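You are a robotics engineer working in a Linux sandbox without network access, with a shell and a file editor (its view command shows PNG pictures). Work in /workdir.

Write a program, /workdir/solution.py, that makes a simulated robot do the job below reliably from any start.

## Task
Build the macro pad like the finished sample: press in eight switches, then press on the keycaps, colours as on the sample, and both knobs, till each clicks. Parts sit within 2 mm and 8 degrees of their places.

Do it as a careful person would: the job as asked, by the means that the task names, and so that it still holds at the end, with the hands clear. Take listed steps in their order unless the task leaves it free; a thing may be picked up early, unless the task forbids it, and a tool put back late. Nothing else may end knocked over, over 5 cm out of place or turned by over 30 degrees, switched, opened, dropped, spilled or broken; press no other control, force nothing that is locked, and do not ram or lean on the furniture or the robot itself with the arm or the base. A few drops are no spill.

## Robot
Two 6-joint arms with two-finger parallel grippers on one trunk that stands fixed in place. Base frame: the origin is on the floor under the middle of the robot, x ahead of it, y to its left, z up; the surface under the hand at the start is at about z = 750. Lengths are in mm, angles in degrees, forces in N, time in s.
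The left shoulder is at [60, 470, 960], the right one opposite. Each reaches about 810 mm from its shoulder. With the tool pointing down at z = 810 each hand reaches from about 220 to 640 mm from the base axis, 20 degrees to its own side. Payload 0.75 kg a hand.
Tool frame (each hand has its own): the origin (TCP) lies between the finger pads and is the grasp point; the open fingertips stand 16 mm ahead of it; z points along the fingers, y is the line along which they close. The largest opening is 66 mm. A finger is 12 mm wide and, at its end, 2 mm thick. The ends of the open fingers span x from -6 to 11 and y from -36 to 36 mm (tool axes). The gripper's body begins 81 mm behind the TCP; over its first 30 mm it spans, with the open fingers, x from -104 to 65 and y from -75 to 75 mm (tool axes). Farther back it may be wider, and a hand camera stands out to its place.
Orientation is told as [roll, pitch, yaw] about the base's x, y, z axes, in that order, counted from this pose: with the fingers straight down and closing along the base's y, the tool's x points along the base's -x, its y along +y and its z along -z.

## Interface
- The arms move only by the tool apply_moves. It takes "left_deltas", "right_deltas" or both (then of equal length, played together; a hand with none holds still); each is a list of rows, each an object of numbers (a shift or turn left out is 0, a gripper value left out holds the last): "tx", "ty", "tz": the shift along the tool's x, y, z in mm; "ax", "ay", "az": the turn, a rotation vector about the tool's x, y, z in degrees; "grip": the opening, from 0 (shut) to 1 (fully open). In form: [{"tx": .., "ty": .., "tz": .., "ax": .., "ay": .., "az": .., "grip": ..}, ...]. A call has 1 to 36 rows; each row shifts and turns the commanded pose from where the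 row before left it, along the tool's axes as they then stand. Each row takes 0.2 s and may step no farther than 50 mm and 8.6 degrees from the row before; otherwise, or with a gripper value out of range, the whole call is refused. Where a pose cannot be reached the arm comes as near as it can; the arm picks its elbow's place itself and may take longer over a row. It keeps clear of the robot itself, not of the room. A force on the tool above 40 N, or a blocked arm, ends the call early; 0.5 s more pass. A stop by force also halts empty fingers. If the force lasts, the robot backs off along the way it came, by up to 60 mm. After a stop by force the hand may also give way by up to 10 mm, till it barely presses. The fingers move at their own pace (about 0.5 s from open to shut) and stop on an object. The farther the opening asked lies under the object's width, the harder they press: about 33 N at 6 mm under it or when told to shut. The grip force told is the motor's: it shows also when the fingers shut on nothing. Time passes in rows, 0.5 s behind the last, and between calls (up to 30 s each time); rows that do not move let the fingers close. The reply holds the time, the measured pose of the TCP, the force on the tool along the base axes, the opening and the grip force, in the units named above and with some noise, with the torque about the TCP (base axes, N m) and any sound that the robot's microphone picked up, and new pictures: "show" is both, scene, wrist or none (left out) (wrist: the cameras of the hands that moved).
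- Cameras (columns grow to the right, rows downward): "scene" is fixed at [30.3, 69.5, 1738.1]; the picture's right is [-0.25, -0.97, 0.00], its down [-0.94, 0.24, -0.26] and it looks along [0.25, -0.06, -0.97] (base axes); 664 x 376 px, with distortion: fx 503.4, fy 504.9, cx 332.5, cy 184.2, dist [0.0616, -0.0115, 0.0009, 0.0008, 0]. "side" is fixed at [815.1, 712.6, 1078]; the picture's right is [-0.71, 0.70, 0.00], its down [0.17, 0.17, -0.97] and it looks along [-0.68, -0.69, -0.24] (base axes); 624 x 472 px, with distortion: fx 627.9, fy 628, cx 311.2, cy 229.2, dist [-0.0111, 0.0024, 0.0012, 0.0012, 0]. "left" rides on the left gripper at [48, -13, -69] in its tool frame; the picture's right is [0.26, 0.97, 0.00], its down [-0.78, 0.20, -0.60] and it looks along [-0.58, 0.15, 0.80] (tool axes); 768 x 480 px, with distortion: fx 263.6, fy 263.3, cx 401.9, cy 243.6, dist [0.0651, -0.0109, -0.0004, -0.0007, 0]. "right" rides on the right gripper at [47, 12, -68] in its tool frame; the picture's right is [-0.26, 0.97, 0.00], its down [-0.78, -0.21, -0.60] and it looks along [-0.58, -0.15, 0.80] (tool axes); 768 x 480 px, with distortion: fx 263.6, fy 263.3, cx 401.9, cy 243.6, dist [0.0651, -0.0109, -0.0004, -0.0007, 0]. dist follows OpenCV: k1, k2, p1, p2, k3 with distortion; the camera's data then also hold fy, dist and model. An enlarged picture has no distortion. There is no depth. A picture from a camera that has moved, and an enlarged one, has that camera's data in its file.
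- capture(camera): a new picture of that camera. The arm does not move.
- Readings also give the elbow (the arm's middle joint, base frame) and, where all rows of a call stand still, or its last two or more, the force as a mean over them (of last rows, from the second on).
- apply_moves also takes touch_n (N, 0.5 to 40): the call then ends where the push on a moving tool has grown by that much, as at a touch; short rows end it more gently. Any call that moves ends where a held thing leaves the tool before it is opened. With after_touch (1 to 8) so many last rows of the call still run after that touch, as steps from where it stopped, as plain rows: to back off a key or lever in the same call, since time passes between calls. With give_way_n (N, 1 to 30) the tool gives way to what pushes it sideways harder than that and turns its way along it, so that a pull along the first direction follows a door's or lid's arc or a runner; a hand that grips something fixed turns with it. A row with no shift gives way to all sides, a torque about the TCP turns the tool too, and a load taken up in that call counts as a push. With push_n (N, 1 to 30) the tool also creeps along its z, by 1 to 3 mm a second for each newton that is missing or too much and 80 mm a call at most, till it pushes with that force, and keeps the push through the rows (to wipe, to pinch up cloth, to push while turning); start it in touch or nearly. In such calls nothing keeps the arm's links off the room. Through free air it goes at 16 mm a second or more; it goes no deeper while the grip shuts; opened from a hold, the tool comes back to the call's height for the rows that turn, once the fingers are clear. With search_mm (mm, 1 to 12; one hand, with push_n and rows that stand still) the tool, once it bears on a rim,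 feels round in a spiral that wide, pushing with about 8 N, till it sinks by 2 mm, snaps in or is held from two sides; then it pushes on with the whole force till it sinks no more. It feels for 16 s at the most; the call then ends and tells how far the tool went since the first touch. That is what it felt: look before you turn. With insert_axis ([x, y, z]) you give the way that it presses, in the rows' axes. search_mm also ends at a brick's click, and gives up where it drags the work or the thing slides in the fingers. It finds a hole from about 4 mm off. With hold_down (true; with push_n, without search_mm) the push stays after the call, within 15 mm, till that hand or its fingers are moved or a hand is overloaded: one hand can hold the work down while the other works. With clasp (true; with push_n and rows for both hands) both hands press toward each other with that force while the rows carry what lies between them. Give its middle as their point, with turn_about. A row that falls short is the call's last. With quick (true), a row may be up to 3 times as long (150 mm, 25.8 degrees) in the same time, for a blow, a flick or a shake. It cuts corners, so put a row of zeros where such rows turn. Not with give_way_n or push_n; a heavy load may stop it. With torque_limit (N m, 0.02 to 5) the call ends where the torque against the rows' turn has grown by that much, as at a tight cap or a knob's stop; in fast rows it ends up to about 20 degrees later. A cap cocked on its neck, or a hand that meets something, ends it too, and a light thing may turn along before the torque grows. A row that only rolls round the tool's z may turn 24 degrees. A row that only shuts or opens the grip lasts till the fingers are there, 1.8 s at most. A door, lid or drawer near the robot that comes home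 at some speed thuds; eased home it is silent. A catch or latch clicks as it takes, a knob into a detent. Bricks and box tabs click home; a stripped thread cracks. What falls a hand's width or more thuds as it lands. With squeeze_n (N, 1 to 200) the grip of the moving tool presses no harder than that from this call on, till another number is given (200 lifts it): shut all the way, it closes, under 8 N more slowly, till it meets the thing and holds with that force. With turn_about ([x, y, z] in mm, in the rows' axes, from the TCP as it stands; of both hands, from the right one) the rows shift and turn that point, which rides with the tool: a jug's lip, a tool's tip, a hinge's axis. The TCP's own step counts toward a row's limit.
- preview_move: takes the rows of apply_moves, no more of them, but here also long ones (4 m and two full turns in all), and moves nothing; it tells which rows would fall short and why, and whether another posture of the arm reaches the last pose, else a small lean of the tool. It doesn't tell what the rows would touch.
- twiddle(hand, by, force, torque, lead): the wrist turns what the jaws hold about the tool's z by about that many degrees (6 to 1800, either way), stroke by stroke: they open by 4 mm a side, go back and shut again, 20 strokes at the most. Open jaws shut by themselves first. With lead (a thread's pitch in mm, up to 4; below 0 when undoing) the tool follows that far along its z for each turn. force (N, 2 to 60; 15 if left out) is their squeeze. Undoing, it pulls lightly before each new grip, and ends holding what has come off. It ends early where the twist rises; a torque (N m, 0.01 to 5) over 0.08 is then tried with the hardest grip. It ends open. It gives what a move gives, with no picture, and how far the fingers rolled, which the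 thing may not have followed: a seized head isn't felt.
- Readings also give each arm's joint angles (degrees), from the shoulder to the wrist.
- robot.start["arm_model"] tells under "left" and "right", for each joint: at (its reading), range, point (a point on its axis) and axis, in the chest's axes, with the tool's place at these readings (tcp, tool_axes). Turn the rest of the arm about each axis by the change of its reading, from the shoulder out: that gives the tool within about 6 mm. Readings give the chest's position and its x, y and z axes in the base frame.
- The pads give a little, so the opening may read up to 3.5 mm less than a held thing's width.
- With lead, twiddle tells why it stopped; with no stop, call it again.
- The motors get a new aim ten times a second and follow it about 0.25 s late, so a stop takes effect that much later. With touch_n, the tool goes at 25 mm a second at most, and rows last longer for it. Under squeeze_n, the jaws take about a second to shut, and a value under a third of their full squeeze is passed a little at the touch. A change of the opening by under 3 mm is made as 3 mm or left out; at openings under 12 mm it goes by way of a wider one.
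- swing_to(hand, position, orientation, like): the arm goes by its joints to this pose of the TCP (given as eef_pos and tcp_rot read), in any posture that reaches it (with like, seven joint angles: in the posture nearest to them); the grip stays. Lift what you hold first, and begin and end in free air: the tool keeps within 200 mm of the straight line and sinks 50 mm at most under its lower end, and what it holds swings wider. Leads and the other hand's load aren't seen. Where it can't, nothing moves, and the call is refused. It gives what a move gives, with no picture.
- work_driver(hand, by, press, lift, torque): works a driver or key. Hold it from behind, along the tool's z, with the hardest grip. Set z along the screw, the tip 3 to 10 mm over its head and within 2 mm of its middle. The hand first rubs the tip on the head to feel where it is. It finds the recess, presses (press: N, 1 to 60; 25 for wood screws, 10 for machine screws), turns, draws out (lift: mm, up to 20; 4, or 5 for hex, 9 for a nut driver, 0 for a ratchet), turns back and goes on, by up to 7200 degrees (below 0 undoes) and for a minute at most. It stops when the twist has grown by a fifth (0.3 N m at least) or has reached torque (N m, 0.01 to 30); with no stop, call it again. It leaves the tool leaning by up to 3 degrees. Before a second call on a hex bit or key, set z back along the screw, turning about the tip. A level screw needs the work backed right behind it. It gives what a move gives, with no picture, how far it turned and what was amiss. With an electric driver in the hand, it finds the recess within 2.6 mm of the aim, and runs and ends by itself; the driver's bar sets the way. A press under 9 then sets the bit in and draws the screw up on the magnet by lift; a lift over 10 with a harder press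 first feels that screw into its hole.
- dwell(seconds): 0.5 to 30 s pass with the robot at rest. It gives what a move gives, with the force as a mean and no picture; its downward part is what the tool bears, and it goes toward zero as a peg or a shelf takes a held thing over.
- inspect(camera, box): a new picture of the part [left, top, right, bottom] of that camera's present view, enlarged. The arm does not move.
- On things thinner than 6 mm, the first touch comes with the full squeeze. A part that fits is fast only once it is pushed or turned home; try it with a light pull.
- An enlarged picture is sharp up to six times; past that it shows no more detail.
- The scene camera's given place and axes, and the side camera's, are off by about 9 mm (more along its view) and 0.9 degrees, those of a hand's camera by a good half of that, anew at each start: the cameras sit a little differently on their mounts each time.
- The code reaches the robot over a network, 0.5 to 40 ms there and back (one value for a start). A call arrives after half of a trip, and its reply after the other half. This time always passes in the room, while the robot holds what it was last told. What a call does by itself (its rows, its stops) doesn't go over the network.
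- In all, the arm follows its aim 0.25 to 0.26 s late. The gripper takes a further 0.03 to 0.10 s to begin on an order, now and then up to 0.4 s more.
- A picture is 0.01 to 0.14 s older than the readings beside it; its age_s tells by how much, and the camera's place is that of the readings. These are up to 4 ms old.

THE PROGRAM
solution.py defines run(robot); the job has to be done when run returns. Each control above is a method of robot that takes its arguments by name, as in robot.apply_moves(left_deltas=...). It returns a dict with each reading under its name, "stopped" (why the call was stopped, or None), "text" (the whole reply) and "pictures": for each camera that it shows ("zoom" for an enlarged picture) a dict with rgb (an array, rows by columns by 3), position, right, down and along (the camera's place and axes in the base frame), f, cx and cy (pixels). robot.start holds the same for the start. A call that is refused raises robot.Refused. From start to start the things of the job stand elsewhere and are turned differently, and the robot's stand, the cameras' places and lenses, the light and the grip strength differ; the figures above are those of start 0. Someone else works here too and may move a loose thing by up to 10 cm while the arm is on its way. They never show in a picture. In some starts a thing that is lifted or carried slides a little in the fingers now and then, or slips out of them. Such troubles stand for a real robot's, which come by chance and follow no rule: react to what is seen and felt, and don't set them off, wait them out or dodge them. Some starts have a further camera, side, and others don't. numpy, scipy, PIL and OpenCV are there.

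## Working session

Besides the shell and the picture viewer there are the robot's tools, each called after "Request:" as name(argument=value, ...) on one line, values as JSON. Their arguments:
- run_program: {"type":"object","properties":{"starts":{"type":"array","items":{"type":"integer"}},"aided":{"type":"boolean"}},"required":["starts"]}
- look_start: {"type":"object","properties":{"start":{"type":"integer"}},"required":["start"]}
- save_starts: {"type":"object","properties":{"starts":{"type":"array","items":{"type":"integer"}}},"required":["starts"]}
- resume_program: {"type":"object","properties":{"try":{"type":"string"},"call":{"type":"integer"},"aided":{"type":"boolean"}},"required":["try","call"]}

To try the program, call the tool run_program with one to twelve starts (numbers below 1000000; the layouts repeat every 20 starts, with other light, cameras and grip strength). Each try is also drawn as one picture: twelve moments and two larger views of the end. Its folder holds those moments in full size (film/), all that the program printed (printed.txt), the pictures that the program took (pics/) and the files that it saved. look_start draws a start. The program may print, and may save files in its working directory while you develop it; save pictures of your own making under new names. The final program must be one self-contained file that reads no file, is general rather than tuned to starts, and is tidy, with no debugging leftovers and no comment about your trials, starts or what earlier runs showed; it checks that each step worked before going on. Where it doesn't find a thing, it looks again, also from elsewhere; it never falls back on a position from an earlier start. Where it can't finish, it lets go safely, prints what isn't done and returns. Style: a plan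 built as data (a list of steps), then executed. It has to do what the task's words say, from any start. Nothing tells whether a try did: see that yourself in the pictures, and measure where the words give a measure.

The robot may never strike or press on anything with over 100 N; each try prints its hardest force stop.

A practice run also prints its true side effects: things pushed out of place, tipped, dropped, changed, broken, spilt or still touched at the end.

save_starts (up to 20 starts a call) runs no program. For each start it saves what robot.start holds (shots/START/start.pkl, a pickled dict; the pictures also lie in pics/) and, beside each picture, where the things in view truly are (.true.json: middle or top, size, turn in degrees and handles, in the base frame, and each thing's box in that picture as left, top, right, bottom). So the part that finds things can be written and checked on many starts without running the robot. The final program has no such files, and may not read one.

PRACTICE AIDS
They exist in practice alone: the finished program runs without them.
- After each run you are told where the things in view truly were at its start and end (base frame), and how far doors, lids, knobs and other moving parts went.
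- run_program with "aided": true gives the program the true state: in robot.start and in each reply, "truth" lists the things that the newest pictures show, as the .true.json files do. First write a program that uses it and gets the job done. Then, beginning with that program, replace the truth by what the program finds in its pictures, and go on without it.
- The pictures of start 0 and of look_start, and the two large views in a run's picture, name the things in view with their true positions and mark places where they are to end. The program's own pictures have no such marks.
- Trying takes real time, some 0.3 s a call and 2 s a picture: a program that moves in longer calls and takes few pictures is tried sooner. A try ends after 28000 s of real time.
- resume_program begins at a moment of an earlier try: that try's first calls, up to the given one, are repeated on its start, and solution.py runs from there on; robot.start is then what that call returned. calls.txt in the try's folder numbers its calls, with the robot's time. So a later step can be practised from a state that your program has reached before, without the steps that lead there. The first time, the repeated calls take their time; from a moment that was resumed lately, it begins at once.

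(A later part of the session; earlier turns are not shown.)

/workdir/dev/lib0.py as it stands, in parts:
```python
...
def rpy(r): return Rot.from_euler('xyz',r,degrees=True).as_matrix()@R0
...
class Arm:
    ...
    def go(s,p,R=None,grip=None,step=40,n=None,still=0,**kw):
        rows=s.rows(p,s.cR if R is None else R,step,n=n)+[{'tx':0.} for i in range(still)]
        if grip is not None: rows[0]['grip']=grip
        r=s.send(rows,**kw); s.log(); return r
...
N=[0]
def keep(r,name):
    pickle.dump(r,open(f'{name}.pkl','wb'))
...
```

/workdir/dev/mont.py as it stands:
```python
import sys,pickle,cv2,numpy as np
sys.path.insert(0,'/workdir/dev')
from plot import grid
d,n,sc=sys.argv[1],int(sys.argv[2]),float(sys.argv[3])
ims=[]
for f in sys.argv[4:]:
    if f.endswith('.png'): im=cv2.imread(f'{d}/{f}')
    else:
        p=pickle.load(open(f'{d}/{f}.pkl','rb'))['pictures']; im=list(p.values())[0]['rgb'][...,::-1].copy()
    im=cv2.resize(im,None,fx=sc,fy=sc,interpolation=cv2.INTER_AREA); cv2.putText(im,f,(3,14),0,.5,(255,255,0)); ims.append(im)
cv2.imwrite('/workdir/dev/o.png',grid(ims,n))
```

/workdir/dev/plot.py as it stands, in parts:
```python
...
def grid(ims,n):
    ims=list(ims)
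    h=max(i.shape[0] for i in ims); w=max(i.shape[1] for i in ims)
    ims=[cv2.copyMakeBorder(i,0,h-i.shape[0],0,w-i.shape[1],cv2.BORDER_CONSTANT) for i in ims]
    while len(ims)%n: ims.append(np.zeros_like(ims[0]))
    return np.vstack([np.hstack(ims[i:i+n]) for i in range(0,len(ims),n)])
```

```bash
cd /workdir && cat > dev/ident.py <<'E'
import pickle,cv2,numpy as np
from scipy.spatial.transform import Rotation as Rot
from scipy.optimize import least_squares
from scipy.ndimage import map_coordinates
def load(f):
    p=list(pickle.load(open(f,'rb'))['pictures'].values())[0]; return p
def proj(p,T,X):
    Y=X@Rot.from_rotvec(T[:3]).as_matrix().T+T[3:]
    return Y[:,:2]/Y[:,2:]*p['f']+[p['cx'],p['cy']]
def init(p,Rw,tw):
    C=np.array([p['right'],p['down'],p['along']])
    return np.r_[Rot.from_matrix(C@Rw).as_rotvec(),C@(np.array(tw)-p['position'])]
def pnp(p,obj,img,T0=None):
    K=np.array([[p['f'],0,p['cx']],[0,p['f'],p['cy']],[0,0,1]])
    return least_squares(lambda T:(proj(p,T,np.array(obj,float))-np.array(img,float)).ravel(),T0).x
def line(a,b,n=6,m=.12):
    a,b=np.array(a,float),np.array(b,float); t=np.linspace(m,1-m,n)[:,None]
    return np.c_[a+(b-a)*t,np.tile((b-a)/np.linalg.norm(b-a),(n,1))]
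def rect(cx,cy,a,b,z,n=6,m=.15):
    c=[(cx-a,cy-b,z),(cx+a,cy-b,z),(cx+a,cy+b,z),(cx-a,cy+b,z)]
    return np.vstack([line(c[i],c[(i+1)%4],n,m) for i in range(4)])
def circ(cx,cy,r,z,n=12):
    t=np.arange(n)*2*np.pi/n
    return np.c_[cx+r*np.cos(t),cy+r*np.sin(t),z+0*t,-np.sin(t),np.cos(t),0*t]
def match(p,T,M,r):
    u=proj(p,T,M[:,:3]); t=proj(p,T,M[:,:3]+.1*M[:,3:])-u; t/=np.linalg.norm(t,axis=1)[:,None]; n=np.c_[t[:,1],-t[:,0]]
    s=np.arange(-r-1,r+1.01,.5); im=cv2.GaussianBlur(np.sqrt(p['rgb'].astype(np.float32)+8),(0,0),.7)
    pr=0
    for o in (-2,-1,0,1,2):
        P=(u[:,None]+s[None,:,None]*n[:,None]+o*t[:,None]).astype(np.float32)
        pr=pr+cv2.remap(im,P[...,0],P[...,1],cv2.INTER_LINEAR,borderMode=cv2.BORDER_REPLICATE)/5
    g=np.linalg.norm(pr[:,2:]-pr[:,:-2],axis=2); s=s[1:-1]
    k=np.argmax(g[:,1:-1]*np.exp(-.5*(s[1:-1]/r)**2),1)+1; i=np.arange(len(k))
    a,b,c=g[i,k-1],g[i,k],g[i,k+1]; d=s[k]+.25*(a-c)/np.minimum(a-2*b+c,-1e-6)
    h,w=im.shape[:2]
    ok=(b>=a)&(b>=c)&(b>.15)&(u[:,0]>r+2)&(u[:,0]<w-r-2)&(u[:,1]>r+2)&(u[:,1]<h-r-2)
    return u+d[:,None]*n,n,ok
def bundle(pics,Ts,model,par,free,rs=(6,4,3,2,2)):
    par=dict(par)
    for r in rs:
        ms=[match(p,T,model(par,T),r) for p,T in zip(pics,Ts)]; T0=[T.copy() for T in Ts]
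        def res(x):
            q=dict(par); q.update(zip(free,x)); out=[]
            for i,(p,(u,n,ok)) in enumerate(zip(pics,ms)):
                T=x[len(free)+6*i:][:6]; out.append((((proj(p,T,model(q,T0[i])[:,:3])-u)*n).sum(1))[ok])
            return np.concatenate(out)
        s=least_squares(res,np.r_[[par[k] for k in free],np.ravel(Ts)],loss='cauchy',f_scale=r/5,x_scale='jac',max_nfev=30)
        par.update(zip(free,s.x)); Ts=list(s.x[len(free):].reshape(-1,6))
    print({k:round(float(v),2) for k,v in par.items()},np.median(abs(s.fun)),len(s.fun))
    return Ts,par
def draw(p,T,M,z=1):
    im=cv2.resize(p['rgb'][...,::-1],None,fx=z,fy=z,interpolation=cv2.INTER_CUBIC).copy()
    for u in (proj(p,T,M[:,:3])+.5)*z-.5: cv2.circle(im,(int(u[0]*16),int(u[1]*16)),14,(0,255,0),-1,cv2.LINE_AA,4)
    return im
E
cat > dev/g2.py <<'E'
import sys; sys.path.insert(0,'dev')
from ident import *; from plot import grid
def model(q,T):
    M=[rect(0,0,q['a'],q['b'],q['zo'],14,.06),rect(q['dx'],0,q['da'],q['db'],q['dz'],10)]
    for sy in(-1,1):
        for i in range(4):
            x=q['x0']+(i-1.5)*q['pitch']
            M.append(rect(x,sy*q['ry'],q['h'],q['h'],0,4))
            for a in (-1,1):
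                for b in(-1,1): M.append(circ(x+a*q['pd'],sy*q['ry']+b*q['pd'],q['pr'],q['pz'],6))
        M+= [circ(q['kx'],sy*q['ky'],q['wr'],q['wz']),circ(q['kx'],sy*q['ky'],q['sr'],q['sz'])]
        for sx in(-1,1): M.append(circ(sx*q['scx'],sy*q['scy'],q['scr'],0,8))
    return np.vstack(M)
par=dict(a=64,b=46,zo=-1,dx=-16.2,da=34.7,db=10,dz=.3,x0=-16.2,pitch=19.05,ry=27,h=7.3,pd=4,pr=1.7,pz=-5,kx=44,ky=25,wr=6,wz=1,sr=2.6,sz=14,scx=59,scy=41,scr=2.2)
Rw=Rot.from_euler('z',-81,degrees=True).as_matrix()
pics=[load('runs/002_start0/d.pkl')]+[load(f'runs/004_start0/case{i}.pkl') for i in range(4)]
H=lambda i,sy,a,b:[-16.2+(i-1.5)*19.05+a*7.3,sy*27+b*7.3,0]
D=lambda a,b:[-16.2+a*34.7,b*10,0]
k=1/.62
lab=[([H(3,-1,1,-1),H(0,-1,-1,-1),D(-1,1),D(1,1),[59,41,0],[59,-41,0]],np.array([[309,205],[621,277],[541,433],[291,389],[132,461],[105,118]])),
([H(3,-1,1,-1),H(0,-1,-1,-1),H(0,1,-1,1),H(3,1,1,1),[59,41,0]],np.array([[177,5],[403,66],[327,261],[148,227],[40,225]])*k),
([[-59,41,0],H(0,1,-1,-1),D(1,-1),D(1,1),D(-1,1)],(np.array([[906,83],[842,58],[634,201],[667,230],[816,41]])-[476,0])*k),
([D(1,1),D(1,-1),H(3,1,1,1),H(3,-1,1,-1),H(2,-1,-1,-1),H(2,1,-1,1)],(np.array([[1235,158],[1306,151],[1149,161],[1397,135],[1377,244],[1165,259]])-[952,0])*k),
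([[59,41,0],[-59,41,0],D(1,1),D(1,-1),H(3,1,1,1)],(np.array([[111,467],[433,532],[254,411],[276,336],[232,474]])-[0,298])*k)]
Ts=[pnp(p,o,i,init(p,Rw,[411,113,767])) for p,(o,i) in zip(pics,lab)]
Ts,par=bundle(pics,Ts,model,par,[k for k in par if k!='pitch'],rs=(8,8,6,6,4,3,2,2))
for p,T in zip(pics,Ts):
    C=np.array([p['right'],p['down'],p['along']]); R=C.T@Rot.from_rotvec(T[:3]).as_matrix()
    print((C.T@T[3:]+p['position']).round(1),Rot.from_matrix(R).as_euler('xyz',degrees=True).round(1))
cv2.imwrite('dev/o.png',grid([draw(p,T,model(par,T)) for p,T in zip(pics,Ts)][1:],2))
E
python3 dev/g2.py
```

```text
{'a': 63.66, 'b': 45.64, 'zo': -0.34, 'dx': -16.42, 'da': 35.02, 'db': 9.99, 'dz': 0.01, 'x0': -16.43, 'pitch': 19.05, 'ry': 26.99, 'h': 7.75, 'pd': 3.93, 'pr': 1.41, 'pz': -5.45, 'kx': 44.98, 'ky': 23.97, 'wr': 5.49, 'wz': 1.54, 'sr': 3.0, 'sz': 11.91, 'scx': 59.57, 'scy': 41.53, 'scr': 1.91} 0.08201523137046302 1677
[414.7 108.7 768.7] [ -1.6  -3.2 -78.9]
[414.7 106.7 769.3] [ -1.6  -3.4 -79.3]
[411.   99.9 767.7] [ -2.   -3.3 -79.2]
[384.4 131.5 769.8] [ -1.4  -3.  -79.1]
[386.  129.7 768.5] [ -2.2  -2.3 -79.4]
```

View /workdir/dev/o.png

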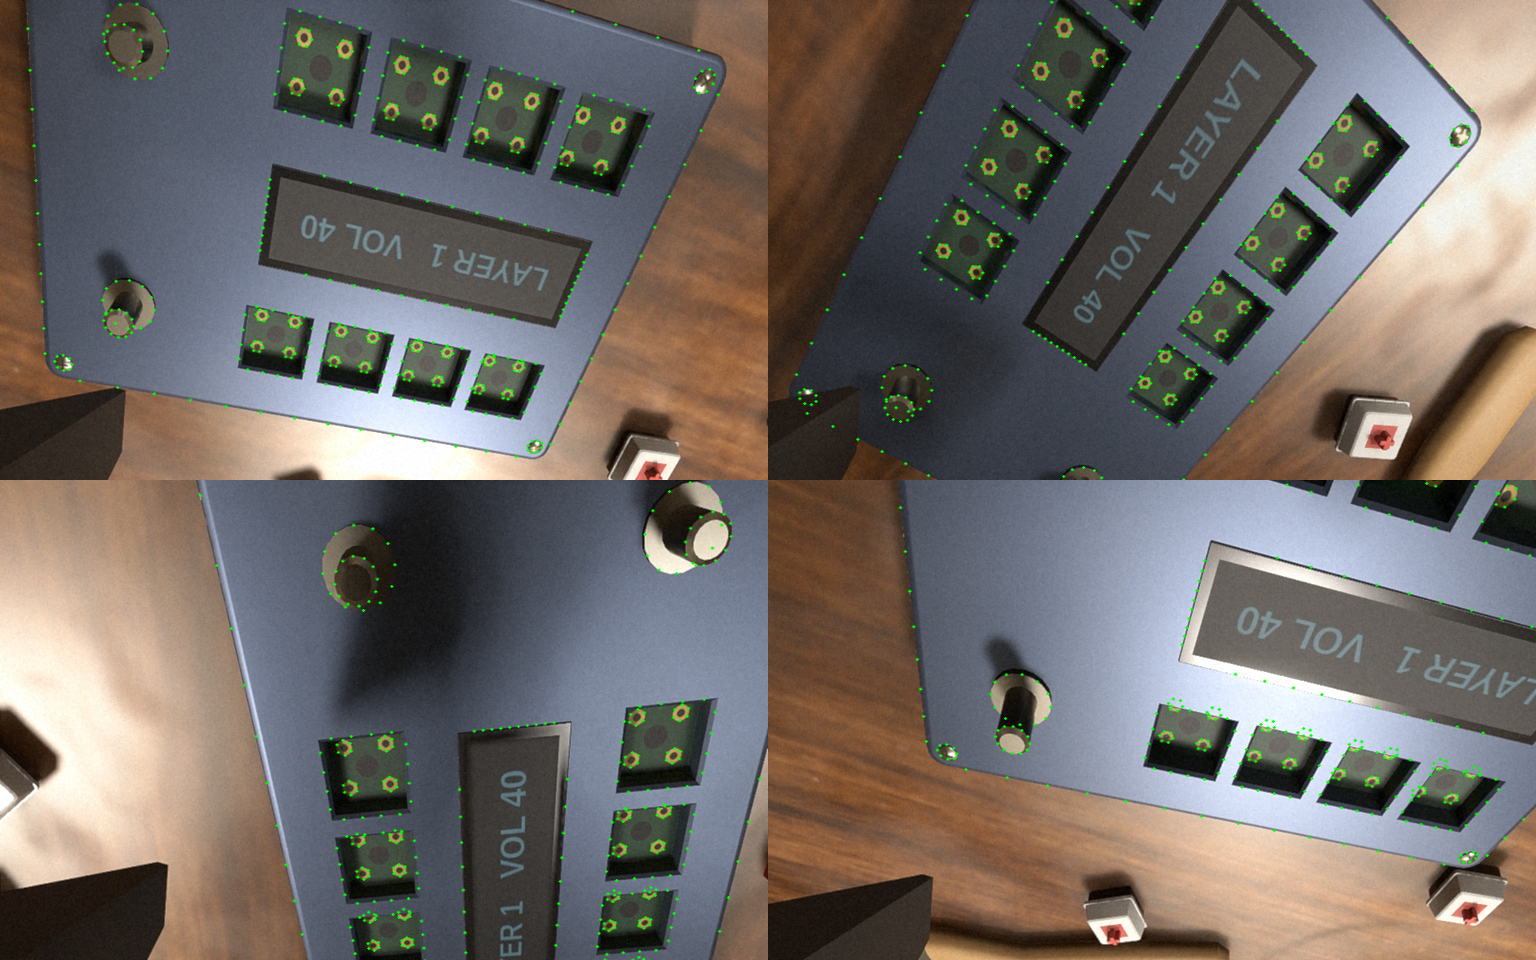

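```bash
cd /workdir && python3 - <<'E'
import sys; sys.path.insert(0,'dev')
from ident import *; from plot import grid
ims=[]
for f,c in (('runs/004_start0/sw0.pkl',(330,280)),('runs/004_start0/sw1.pkl',(470,210)),('runs/004_start0/sw2.pkl',(480,230))):
    im=load(f)['rgb'][...,::-1]
    im=im[c[1]-170:c[1]+170,c[0]-140:c[0]+140]
    im=(255*(im/255.)**.55).astype(np.uint8)
    ims.append(cv2.resize(im,None,fx=2,fy=2,interpolation=cv2.INTER_CUBIC))
cv2.imwrite('dev/o.png',grid(ims,3))
E
```

```text
(no output)
```

View /workdir/dev/o.png

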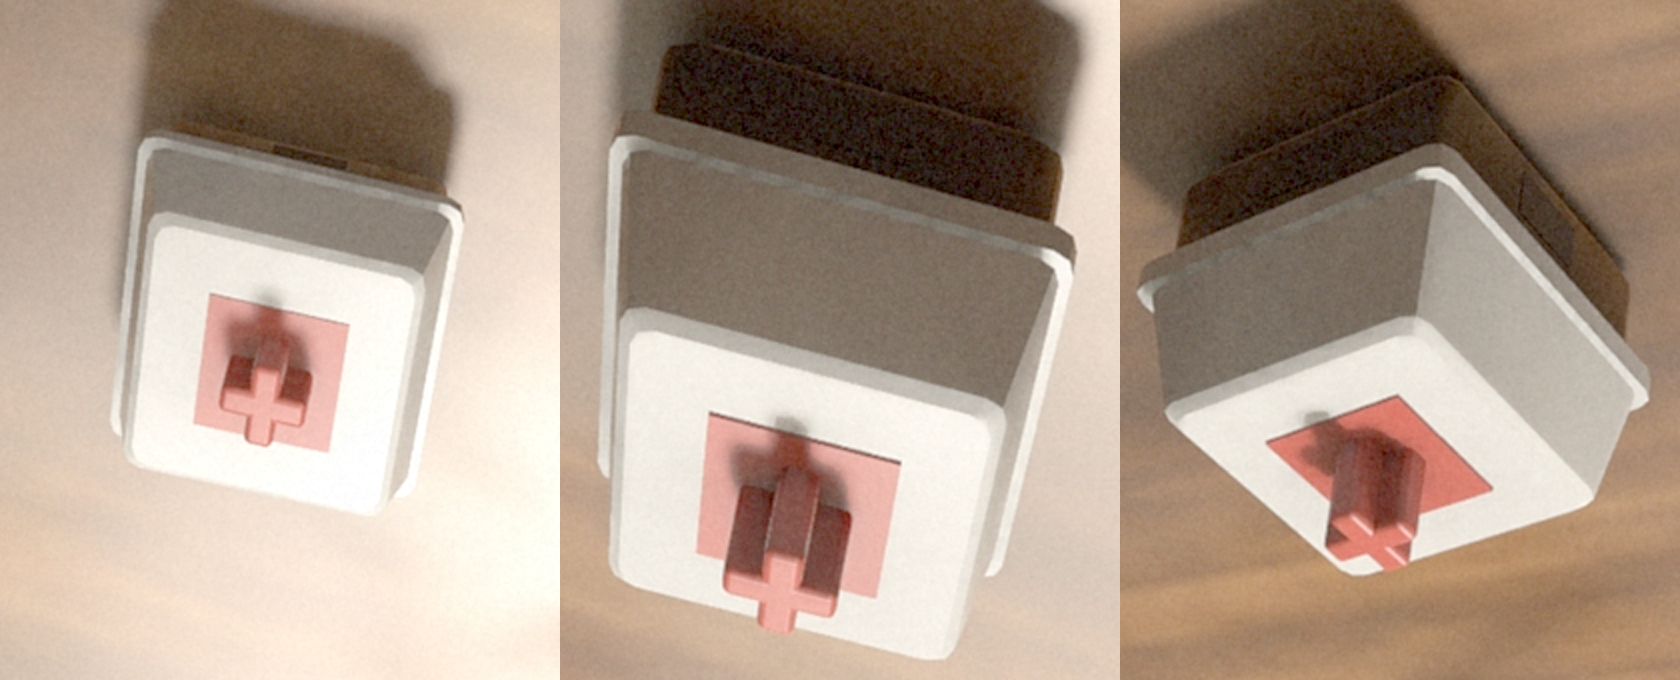

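```bash
cd /workdir && cat >> dev/ident.py <<'E'
def eye(T): return -Rot.from_rotvec(T[:3]).as_matrix().T@T[3:]
def hidden(X,E,boxes,eps=.25):
    """boxes: frusta (a0,z0,a1,z1)"""
    h=np.zeros(len(X),bool)
    for a0,z0,a1,z1 in boxes:
        k=(a1-a0)/(z1-z0); N=np.array([[1,0,-k],[-1,0,-k],[0,1,-k],[0,-1,-k],[0,0,1],[0,0,-1.]]); d=np.array([a0-k*z0]*4+[z1,-z0])-eps
        num=d-X@N.T; den=(E-X)@N.T; t=num/np.where(abs(den)<1e-9,1e-9,den)
        lo=np.where(den<0,t,0).max(1); hi=np.where(den>0,t,1).min(1); h|=lo<hi
    return h
E
cat > dev/g3.py <<'E'
import sys; sys.path.insert(0,'dev')
from ident import *; from plot import grid
def raw(q):
    M=[rect(0,0,q['fa'],q['fa'],q['fz'],10),rect(0,0,q['ta'],q['ta'],q['tz'],10),rect(0,0,q['ra'],q['ra'],q['rz'],8),rect(0,0,q['ua'],q['ua'],q['uz'],10),rect(0,0,q['fa'],q['fa'],q['f0'],10),rect(0,0,q['ba'],q['ba'],q['bz'],10),rect(0,0,q['wa'],q['wa'],q['fz'],10)]
    for s in(-1,1):
        for t in(-1,1):
            M+=[line((s*q['cw'],t*.9,q['cz']),(s*q['cw'],t*1.8,q['cz']),3),line((t*.9,s*q['cw'],q['cz']),(t*1.8,s*q['cw'],q['cz']),3)]
        M+=[line((s*q['cl'],-.3,q['cz']),(s*q['cl'],.3,q['cz']),2),line((-.3,s*q['cl'],q['cz']),(.3,s*q['cl'],q['cz']),2)]
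    return np.vstack(M)
par=dict(fa=7.8,fz=6,ta=6.2,tz=11.6,ra=3.3,rz=11.7,ua=6.6,uz=11.2,f0=5,ba=6.9,bz=0.3,wa=7.35,cw=.6,cl=2,cz=15.1)
par0=dict(par)
def model(q,T):
    return raw(q)[~hidden(raw(par0)[:,:3],eye(T),[(6.9,0,6.9,5),(7.8,5,7.8,6),(7.35,6,6.6,11.6),(1.6,11.6,1.6,15.1)],.15)]
pics=[load(f'runs/004_start0/sw{i}.pkl') for i in range(3)]+[load('runs/002_start0/k.pkl')]
r=3.3
sq=[[-r,-r,11.7],[-r,r,11.7],[r,r,11.7],[r,-r,11.7]]
def un(pts,c,k): return (np.array(pts)-[560*k,0])/2+[c[0]-140,c[1]-170]
fl=[[-7.55,-7.55,6],[-7.55,7.55,6],[0,0,15.2]]
lab=[un([[209,294],[350,324],[330,451],[194,423],[144,138],[461,209],[262,404]],(330,280),0),
un([[709,412],[902,462],[878,598],[696,552],[616,141],[1071,259],[781,592]],(470,210),1),
un([[1266,441],[1398,395],[1494,488],[1365,535],[1143,288],[1440,168],[1370,541]],(480,230),2),
np.array([[202,236],[279,251],[265,320],[192,306],[167,149],[338,186],[232,298]])]
Ts=[pnp(p,sq+fl,l,init(p,Rot.from_euler('z',11,degrees=True).as_matrix(),w)) for p,l,w in zip(pics,lab,[[441,219,750]]*3+[[257,90,750]])]
Ts,par=bundle(pics,Ts,model,par,[k for k in par if k not in('fa','fz')],rs=(4,4,3,3,3,2,2))
for p,T in zip(pics,Ts):
    C=np.array([p['right'],p['down'],p['along']]); R=C.T@Rot.from_rotvec(T[:3]).as_matrix()
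    print((C.T@T[3:]+p['position']).round(1),Rot.from_matrix(R).as_euler('xyz',degrees=True).round(1))
ims=[]
for p,T in zip(pics,Ts):
    c=(proj(p,T,np.array([[0,0,7.]]))[0]*1.5).astype(int); ims.append(draw(p,T,model(par,T),1.5)[max(0,c[1]-250):c[1]+250,c[0]-190:c[0]+190])
cv2.imwrite('dev/o.png',grid(ims,4))
E
python3 dev/g3.py
```

```text
{'fa': 7.8, 'fz': 6.0, 'ta': 6.07, 'tz': 11.56, 'ra': 3.32, 'rz': 11.6, 'ua': 6.49, 'uz': 11.14, 'f0': 4.93, 'ba': 7.54, 'bz': 1.33, 'wa': 7.36, 'cw': 0.68, 'cl': 2.0, 'cz': 15.16} 0.09113975268525712 726
[446.6 215.8 753.1] [-3.2  0.5 13.1]
[438.8 224.2 751.5] [-1.8  2.  13.3]
[441.7 227.6 753.1] [-0.3  1.4 13.6]
[258.9  86.2 752. ] [-2.3  1.9 15.9]
```

View /workdir/dev/o.png

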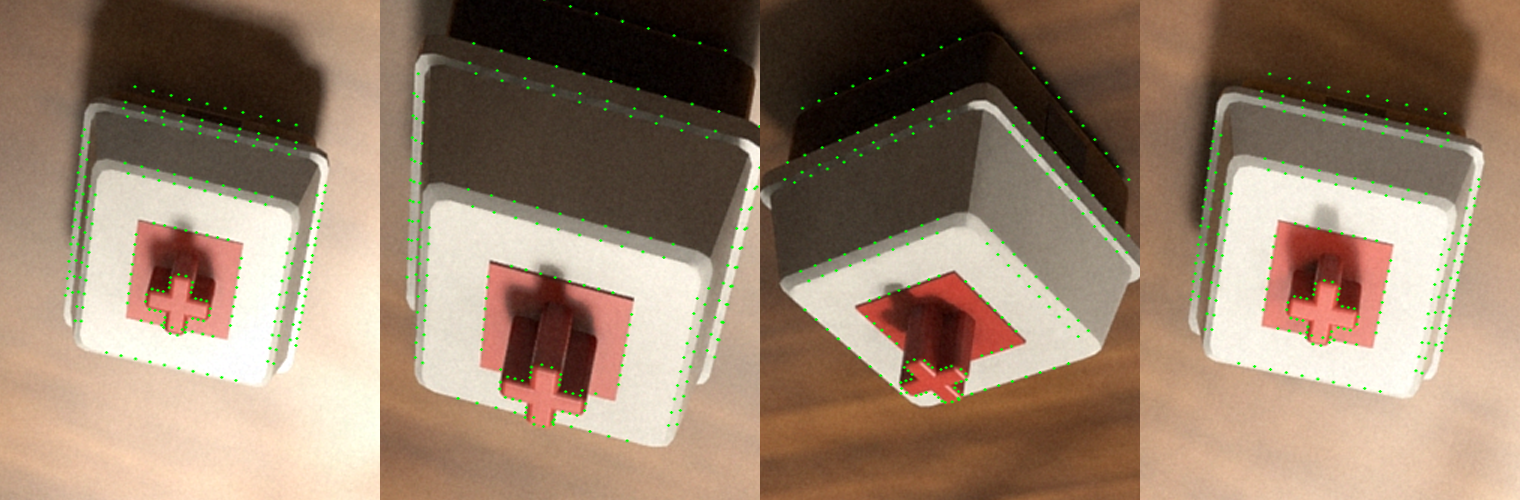

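```bash
cd /workdir && cat dev/lib0.py > solution.py; cat >> solution.py <<'E'
def run(robot):
    sys.stdout=open('log.txt','w')
    L,Rr=Arm(robot,'left'),Arm(robot,'right')
    Rr.go([330,-330,1000],rpy([0,0,0]))
    def zoom(name,box):
        r=robot.inspect(camera='left',box=box); keep(r,name)
    def zat(name,w,z):
        c=L.r['pictures']['left']; d=np.array(w)-c['position']
        u=c['cx']+c['f']*(d@c['right'])/(d@c['along']); v=c['cy']+c['f']*(d@c['down'])/(d@c['along'])
        a,b=384/z,240/z
        u=min(max(u,a),768-a); v=min(max(v,b),480-b)
        zoom(name,[u-a,v-b,u+a,v+b])
    L.go([400,113,880],rpy([0,0,0]))
    for g in (1,0.6,0.45,0.25,0):
        L.go(L.cp,grip=g,still=3,show='wrist'); keep(L.r,f'fing{g}w'); zoom(f'fing{g}',[274,130,530,290])
    L.go(L.cp,grip=1)
    for name,w,yaw in (('cap',[292,234,755],11),('knob',[247,165,757],0)):
        L.go([w[0],w[1],860],rpy([0,0,yaw]))
        L.go([w[0],w[1],800],rpy([0,0,yaw]),step=15,still=2,show='wrist'); zat(name+'0',w,5)
        L.go([w[0],w[1],810],rpy([0,0,yaw+40]),step=15,still=2,show='wrist'); zat(name+'1',w,5)
        L.go([w[0]-20,w[1],810],rpy([0,0,yaw+40]),step=15,still=2,show='wrist'); zat(name+'2',w,5)
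        L.go([w[0]-20,w[1],815],rpy([0,-15,yaw-10]),step=15,still=2,show='wrist'); zat(name+'3',w,5)
        L.go([w[0],w[1],860],rpy([0,0,yaw]))
    L.go([330,50,900],rpy([0,0,0]))
    L.go([350,10,860],rpy([0,-12,-50]),still=2,show='wrist'); zat('sample0',[410,-45,775],2.6)
    L.go([350,10,860],rpy([0,-12,-10]),still=2,show='wrist'); zat('sample1',[410,-45,775],2.6)
    L.go([330,50,900],rpy([0,0,0]))
    sys.stdout.flush()
E
```

```text
(no output)
```

Request:
run_program(starts=[0], aided=true)

```text
start 0: the program ran to its end; ended at 39 s after 39 calls; force stops 0; side effects: none; picture: runs/005_start0/film.png
truly, at the start (base frame, mm): macro pad case middle [411.0, 113.0, 765.0], turned -81.0 degrees; key switch middle [257.0, 90.0, 758.0], turned 14.0 degrees; red blank keycap middle [359.0, -159.0, 755.0], turned 97.0 degrees; key switch middle [248.0, 283.0, 758.0], turned -62.0 degrees; white blank keycap middle [293.0, -94.0, 760.0], turned -177.0 degrees; key switch middle [467.0, 324.0, 758.0], turned 106.0 degrees; teal blank keycap middle [286.0, -225.0, 755.0], turned 29.0 degrees; key switch middle [494.0, 133.0, 758.0], turned 38.0 degrees; yellow blank keycap middle [290.0, 239.0, 755.0], turned 11.0 degrees; key switch middle [441.0, 219.0, 758.0], turned 11.0 degrees; teal blank keycap middle [260.0, 46.0, 755.0], turned 174.0 degrees; key switch middle [310.0, 357.0, 758.0], turned 115.0 degrees; yellow blank keycap middle [351.0, -203.0, 755.0], turned -147.0 degrees; key switch middle [256.0, 432.0, 758.0], turned 20.0 degrees; white blank keycap middle [357.0, 214.0, 755.0], turned -72.0 degrees; key switch middle [226.0, 379.0, 758.0], turned 21.0 degrees
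truly, at the end (base frame, mm): macro pad case middle [411.0, 113.0, 765.0], turned -81.0 degrees; key switch middle [257.0, 90.0, 758.0], turned 14.0 degrees; red blank keycap middle [359.0, -159.0, 755.0], turned 97.0 degrees; key switch middle [248.0, 283.0, 758.0], turned -62.0 degrees; white blank keycap middle [293.0, -94.0, 760.0], turned -177.0 degrees; key switch middle [467.0, 324.0, 758.0], turned 106.0 degrees; teal blank keycap middle [286.0, -225.0, 755.0], turned 29.0 degrees; key switch middle [494.0, 133.0, 758.0], turned 38.0 degrees; yellow blank keycap middle [290.0, 239.0, 755.0], turned 11.0 degrees; key switch middle [441.0, 219.0, 758.0], turned 11.0 degrees; teal blank keycap middle [260.0, 46.0, 755.0], turned 174.0 degrees; key switch middle [310.0, 357.0, 758.0], turned 115.0 degrees; yellow blank keycap middle [351.0, -203.0, 755.0], turned -147.0 degrees; key switch middle [256.0, 432.0, 758.0], turned 20.0 degrees; white blank keycap middle [357.0, 214.0, 755.0], turned -72.0 degrees; key switch middle [226.0, 379.0, 758.0], turned 21.0 degrees
```

```bash
cd /workdir && python3 dev/mont.py runs/005_start0 4 0.5 cap0 cap1 cap2 cap3 knob0 knob1 knob2 knob3 sample0 sample1 fing1 fing0.6 fing0.45 fing0.25 fing0 fing0w
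```

```text
(no output)
```

View /workdir/dev/o.png

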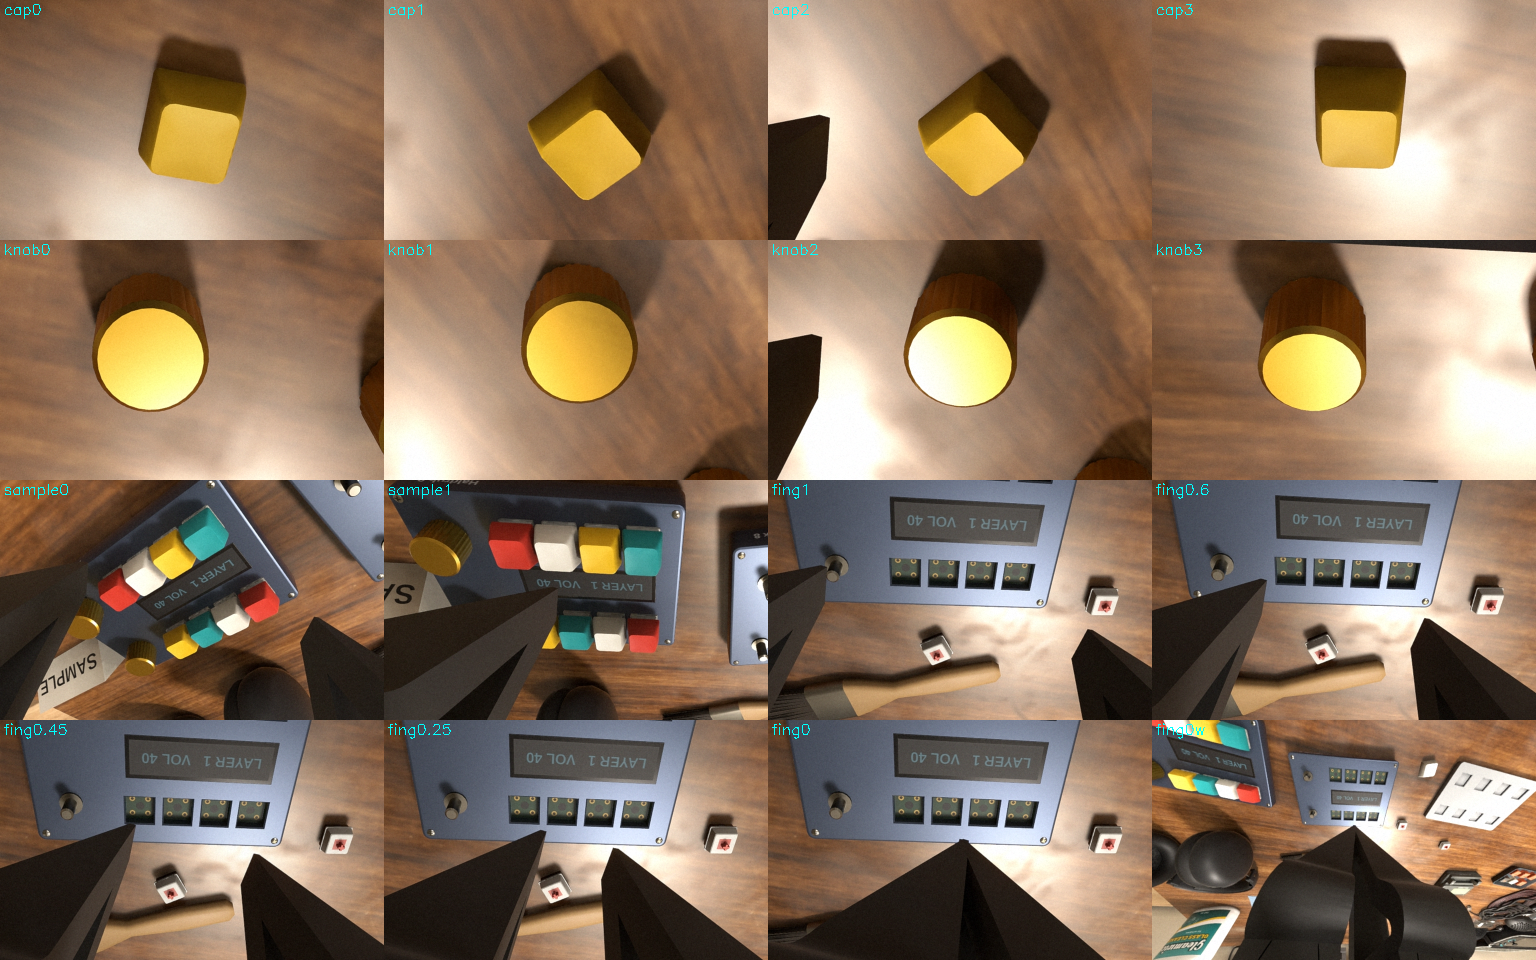

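```bash
cd /workdir && cat >> dev/ident.py <<'E'
def ring(a,r,z,k=6):
    t=(np.arange(4)[:,None]*90+np.linspace(0,90,k)).ravel()*np.pi/180; c=np.repeat([[1,1],[-1,1],[-1,-1],[1,-1]],k,0)*(a-r)
    return np.c_[c[:,0]+r*np.cos(t),c[:,1]+r*np.sin(t),z+0*t]
def along(V0,V,idx,step=1.):
    out=[]
    for i,j in zip(idx,np.roll(idx,-1)):
        l=np.linalg.norm(V0[i]-V0[j])
        if l>.3:
            n=max(1,int(l/step)); out.append(line(V[i],V[j],n,.5/n))
    return np.vstack(out)
def sil(V0,V,T):
    Y=V0@Rot.from_rotvec(T[:3]).as_matrix().T+T[3:]
    return along(V0,V,cv2.convexHull((Y[:,:2]/Y[:,2:]*1000).astype(np.float32),returnPoints=False).ravel())
E
cat > dev/g4.py <<'E'
import sys; sys.path.insert(0,'dev')
from ident import *; from plot import grid
def show(pics,Ts,model,par):
    ims=[]
    for p,T in zip(pics,Ts):
        C=np.array([p['right'],p['down'],p['along']]); R=C.T@Rot.from_rotvec(T[:3]).as_matrix()
        print((C.T@T[3:]+p['position']).round(1),Rot.from_matrix(R).as_euler('xyz',degrees=True).round(1),R[:,2].round(3))
        p=dict(p); p['rgb']=(255*(p['rgb']/255.)**.7).astype(np.uint8)
        c=(proj(p,T,np.array([[0,0,7.]]))[0]*1.4).astype(int); ims.append(draw(p,T,model(par,T),1.4)[max(0,c[1]-230):c[1]+230,c[0]-190:c[0]+190])
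    return ims
V=lambda q:np.vstack([ring(q['a0'],q['r0'],0),ring(q['a1'],q['r0'],q['z1']),ring(q['a2'],q['r2'],q['z2'])])
par=dict(a0=9,r0=1,a1=9,z1=1.5,a2=7,r2=2.2,z2=10.5); par0=dict(par)
def model(q,T):
    return np.vstack([sil(V(par0),V(q),T),along(V(par0),V(q),np.arange(48,72))])
pics=[load(f'runs/005_start0/cap{i}.pkl') for i in range(4)]
c=6.35; top=[[-c,-c,10.5],[-c,c,10.5],[c,c,10.5],[c,-c,10.5]]; b=8.7
lab=[(top+[[-b,-b,0],[-b,b,0]],np.array([[166,105],[238,117],[221,183],[151,171],[158,68],[245,82]])),
(top+[[-b,-b,0],[-b,b,0]],np.array([[541,149],[597,109],[641,158],[586,199],[528,122],[598,69]])-[384,0]),
(top+[[-b,-b,0],[-b,b,0]],np.array([[926,150],[977,112],[1024,157],[974,196],[918,122],[982,71]])-[768,0]),
(top+[[-b,-b,0],[-b,b,0]],np.array([[1324,112],[1394,113],[1392,166],[1324,164],[1316,67],[1404,69]])-[1152,0])]
Ts=[pnp(p,o,l*2,init(p,Rot.from_euler('z',11,degrees=True).as_matrix(),[290,239,750])) for p,(o,l) in zip(pics,lab)]
for k in range(2):
    Ts,par=bundle(pics,Ts,model,par,[k for k in par if k not in('a0',)],rs=(8,6,4,3,3,2,2)); par0.update(par)
ims=show(pics,Ts,model,par)
V=lambda q:np.vstack([ring(q['a0'],q['a0'],0,9),ring(q['a0'],q['a0'],q['z1'],9),ring(q['a2'],q['a2'],q['z2'],9)])
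par=dict(a0=10,z1=14,a2=9,z2=15); par0=dict(par)
def model(q,T):
    return np.vstack([sil(V(par0),V(q),T),along(V(par0),V(q),np.arange(72,108)),along(V(par0),V(q),np.arange(36,72))])
pics=[load(f'runs/005_start0/knob{i}.pkl') for i in range(4)]
Ts=[]
for p,c,w in zip(pics,[(150,118),(196,111),(192,120),(160,131)],[106,107,103,98]):
    d=np.array([(2*c[0]-p['cx'])/p['f'],(2*c[1]-p['cy'])/p['f'],1]); C=np.array([p['right'],p['down'],p['along']])
    R=C@Rot.from_rotvec([-.05,.015,0]).as_matrix(); t=d*p['f']*18/(2*w)-R[:,2]*15
    Ts.append(np.r_[Rot.from_matrix(R).as_rotvec(),t])
for k in range(2):
    Ts,par=bundle(pics,Ts,model,par,[k for k in par if k not in('a0',)],rs=(8,6,4,3,3,2,2)); par0.update(par)
ims+=show(pics,Ts,model,par)
cv2.imwrite('dev/o.png',grid(ims,4))
E
python3 dev/g4.py
```

```text
{'a0': 9.0, 'r0': 1.08, 'a1': 8.86, 'z1': 2.29, 'a2': 7.26, 'r2': 1.97, 'z2': 10.88} 0.19848711732196742 461
{'a0': 9.0, 'r0': 1.08, 'a1': 8.82, 'z1': 2.47, 'a2': 7.25, 'r2': 1.94, 'z2': 10.87} 0.17416463170696683 476
[293.9 234.7 750.3] [-3.6  2.2 14.1] [0.022 0.07  0.997]
[291.2 238.7 751.1] [  2.    3.6 104. ] [0.018 0.07  0.997]
[290.5 239.1 750.7] [  2.    3.4 104.1] [0.019 0.065 0.998]
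[290.6 236.6 751.2] [-2.8  2.9 13.7] [0.037 0.06  0.997]
{'a0': 10.0, 'z1': 14.61, 'a2': 9.05, 'z2': 15.64} 0.08092255146018593 434
{'a0': 10.0, 'z1': 14.39, 'a2': 9.04, 'z2': 15.43} 0.09658435298020669 417
[245.3 156.2 752.2] [-3.   0.9 -2.8] [0.018 0.052 0.999]
[243.4 160.4 752.1] [-2.4  1.5 10.1] [0.018 0.046 0.999]
[243.  161.6 751.9] [-2.3  0.9  3.9] [0.012 0.04  0.999]
[242.7 158.7 752.2] [-1.9  2.  11.9] [0.027 0.04  0.999]
```

View /workdir/dev/o.png

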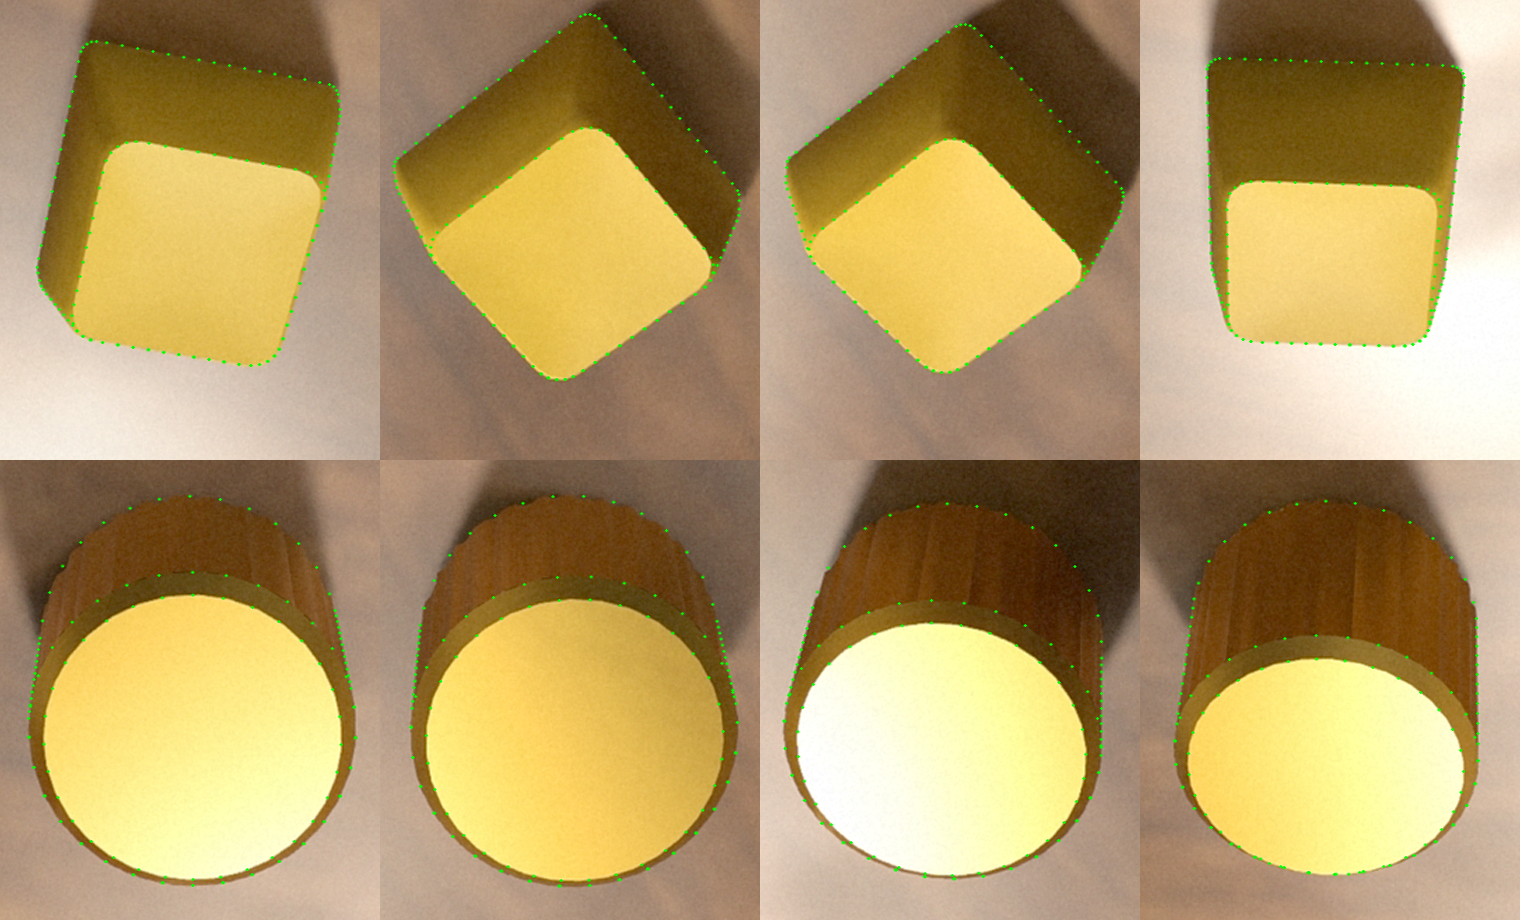

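```bash
cd /workdir && python3 - <<'E'
import sys; sys.path.insert(0,'dev')
from ident import *; from plot import grid
ims=[]
for f in ('1','0.25'):
    im=load(f'runs/005_start0/fing{f}.pkl')['rgb'][...,::-1]
    ims.append((255*np.clip(im/160.,0,1)**.6).astype(np.uint8))
for f in ('1','0.25'):
    im=load(f'runs/005_start0/fing{f}w.pkl')['rgb'][...,::-1]
    ims.append((255*np.clip(im/160.,0,1)**.6).astype(np.uint8))
cv2.imwrite('dev/o.png',grid(ims,2))
for f in ('1','0.6','0.45','0.25','0'):
    r=pickle.load(open(f'runs/005_start0/fing{f}.pkl','rb')); p=r['pictures']['zoom']; print(r['left_opening'],p['f'],p['cx'],p['cy'])
E
```

```text
Traceback (most recent call last):
  File "<stdin>", line 12, in <module>
KeyError: 'left_opening'
```

View /workdir/dev/o.png

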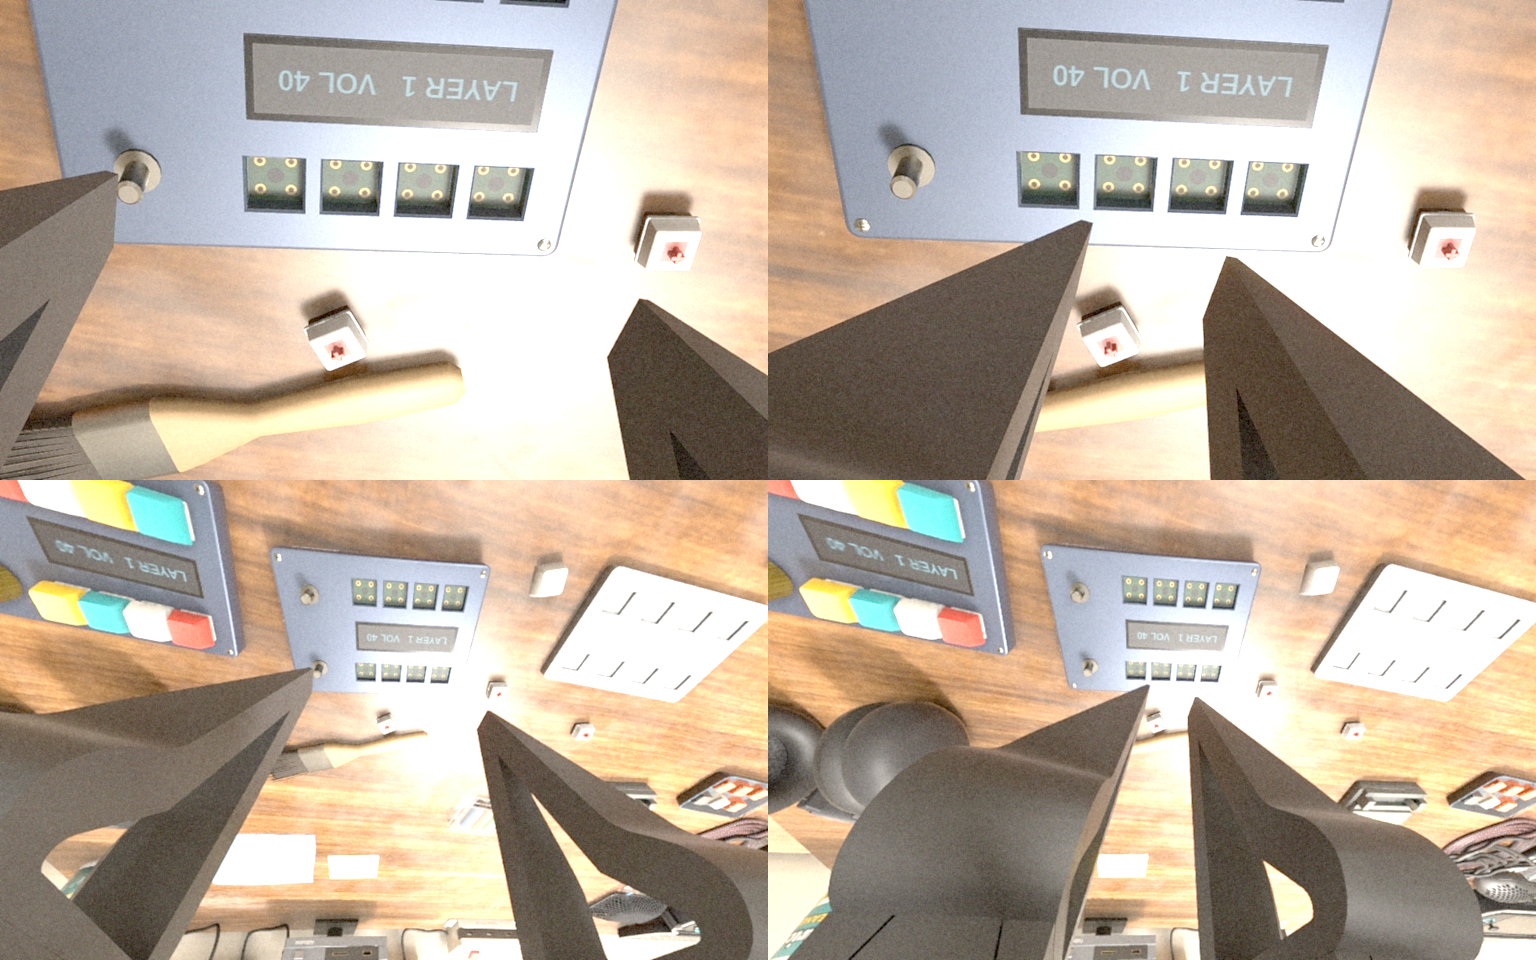

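```bash
cd /workdir && grep -o "op [0-9.]*" runs/005_start0/log.txt | head -8 | tr '\n' ' '; cat > dev/g5.py <<'E'
import sys; sys.path.insert(0,'dev')
from ident import *; from plot import grid
names=('1','0.6','0.45','0.25'); pics=[load(f'runs/005_start0/fing{f}.pkl') for f in names]
rr=[pickle.load(open(f'runs/005_start0/fing{f}w.pkl','rb')) for f in names]; ops=[r['left_opening'] for r in rr]
R0=np.diag([-1.,1,-1]); Rt=Rot.from_euler('xyz',rr[0]['left_tcp_rot'],degrees=True).as_matrix()@R0
T0=init(pics[0],Rt,rr[0]['left_eef_pos']); print(eye(T0))
def verts(q,op,s):
    L=20; y=op/2+q['dy']
    tip=np.array([[q['xn'],y,16],[q['xn'],y+q['t'],16],[-q['xn'],y+q['t'],16],[-q['xn'],y,16]])
    top=tip+L*np.array([[q['kn'],q['ki'],-1],[q['ko'],q['ky'],-1],[-q['kf'],q['ky'],-1],[-q['kf'],q['ki'],-1]])
    return np.vstack([tip,top])*[1,s,1]
par=dict(xn=4.5,t=1.3,kn=.2,ko=.2,kf=.15,ky=.45,ki=0,dy=0)
free=list(par)
lab={0:[(-1,0,116,176),(-1,1,108,171),(-1,3,113,246),(1,0,639,299),(1,1,647,300),(1,3,608,357)],3:[(-1,0,324,223),(-1,1,316,221),(1,0,459,257),(1,1,468,259),(1,3,435,319)]}
lin={0:[(-1,1,0,200),(-1,3,0,479),(1,1,767,391),(1,3,630,479)],3:[(-1,1,0,358),(-1,3,250,479),(-1,0,222,479),(1,1,758,479),(1,3,443,479),(1,0,610,479)]}
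def res(x):
    q=dict(zip(free,x[6:])); o=[(x[:3]-T0[:3])*30,(x[3:6]-T0[3:])*.01,[q['ki']*30]]
    for i in lab:
        for s,k,u,v in lab[i]: o.append(proj(pics[i],x[:6],verts(q,ops[i],s)[k:k+1])[0]-[u,v])
        for s,k,u,v in lin[i]:
            a,b=proj(pics[i],x[:6],verts(q,ops[i],s)[[k,k+4]]); d=(b-a)/np.linalg.norm(b-a); o.append([d[0]*(v-a[1])-d[1]*(u-a[0])])
    return np.concatenate(o)
s=least_squares(res,np.r_[T0,list(par.values())]); print(s.fun.round(1)); q=dict(zip(free,s.x[6:].round(3))); print(q, eye(s.x[:6]), np.degrees(s.x[:3]-T0[:3]))
ims=[]
for p,op in zip(pics,ops):
    M=[]
    for sg in(-1,1):
        v=verts(q,op,sg); M+=[line(v[k],v[k+4],12,0) for k in range(4)]+[line(v[0],v[3],6,0)]
    ims.append(draw(p,s.x[:6],np.vstack(M))[130:])
cv2.imwrite('dev/o.png',grid(ims,2))
E
python3 dev/g5.py
```

```text
op 66.1 op 66.1 op 66.1 op 39.9 op 30.1 op 17.1 op 0.0 op 66.1 [ 47.39411496 -12.73975155 -69.46627055]
[-0.3 -1.5 -0.   0.   0.   0.   3.8  1.8 -0.1  0.3  2.7 -2.1  0.6 -0.8
  0.  -1.4  0.8 -0.6 -0.7 -3.1 -0.9  7.8 -2.7  1.   1.9  0.3  1.9  1.
 -0.1  0.2 -0.2  1.8 -0.4 -0.7 -0.7  0.7 -4.6  1.9  0.1]
{'xn': np.float64(4.742), 't': np.float64(1.075), 'kn': np.float64(0.132), 'ko': np.float64(0.107), 'kf': np.float64(0.505), 'ky': np.float64(0.539), 'ki': np.float64(0.126), 'dy': np.float64(0.077)} [ 47.77597226 -16.0152371  -71.21702281] [-0.48326503 -2.93076552 -0.04558198]
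```

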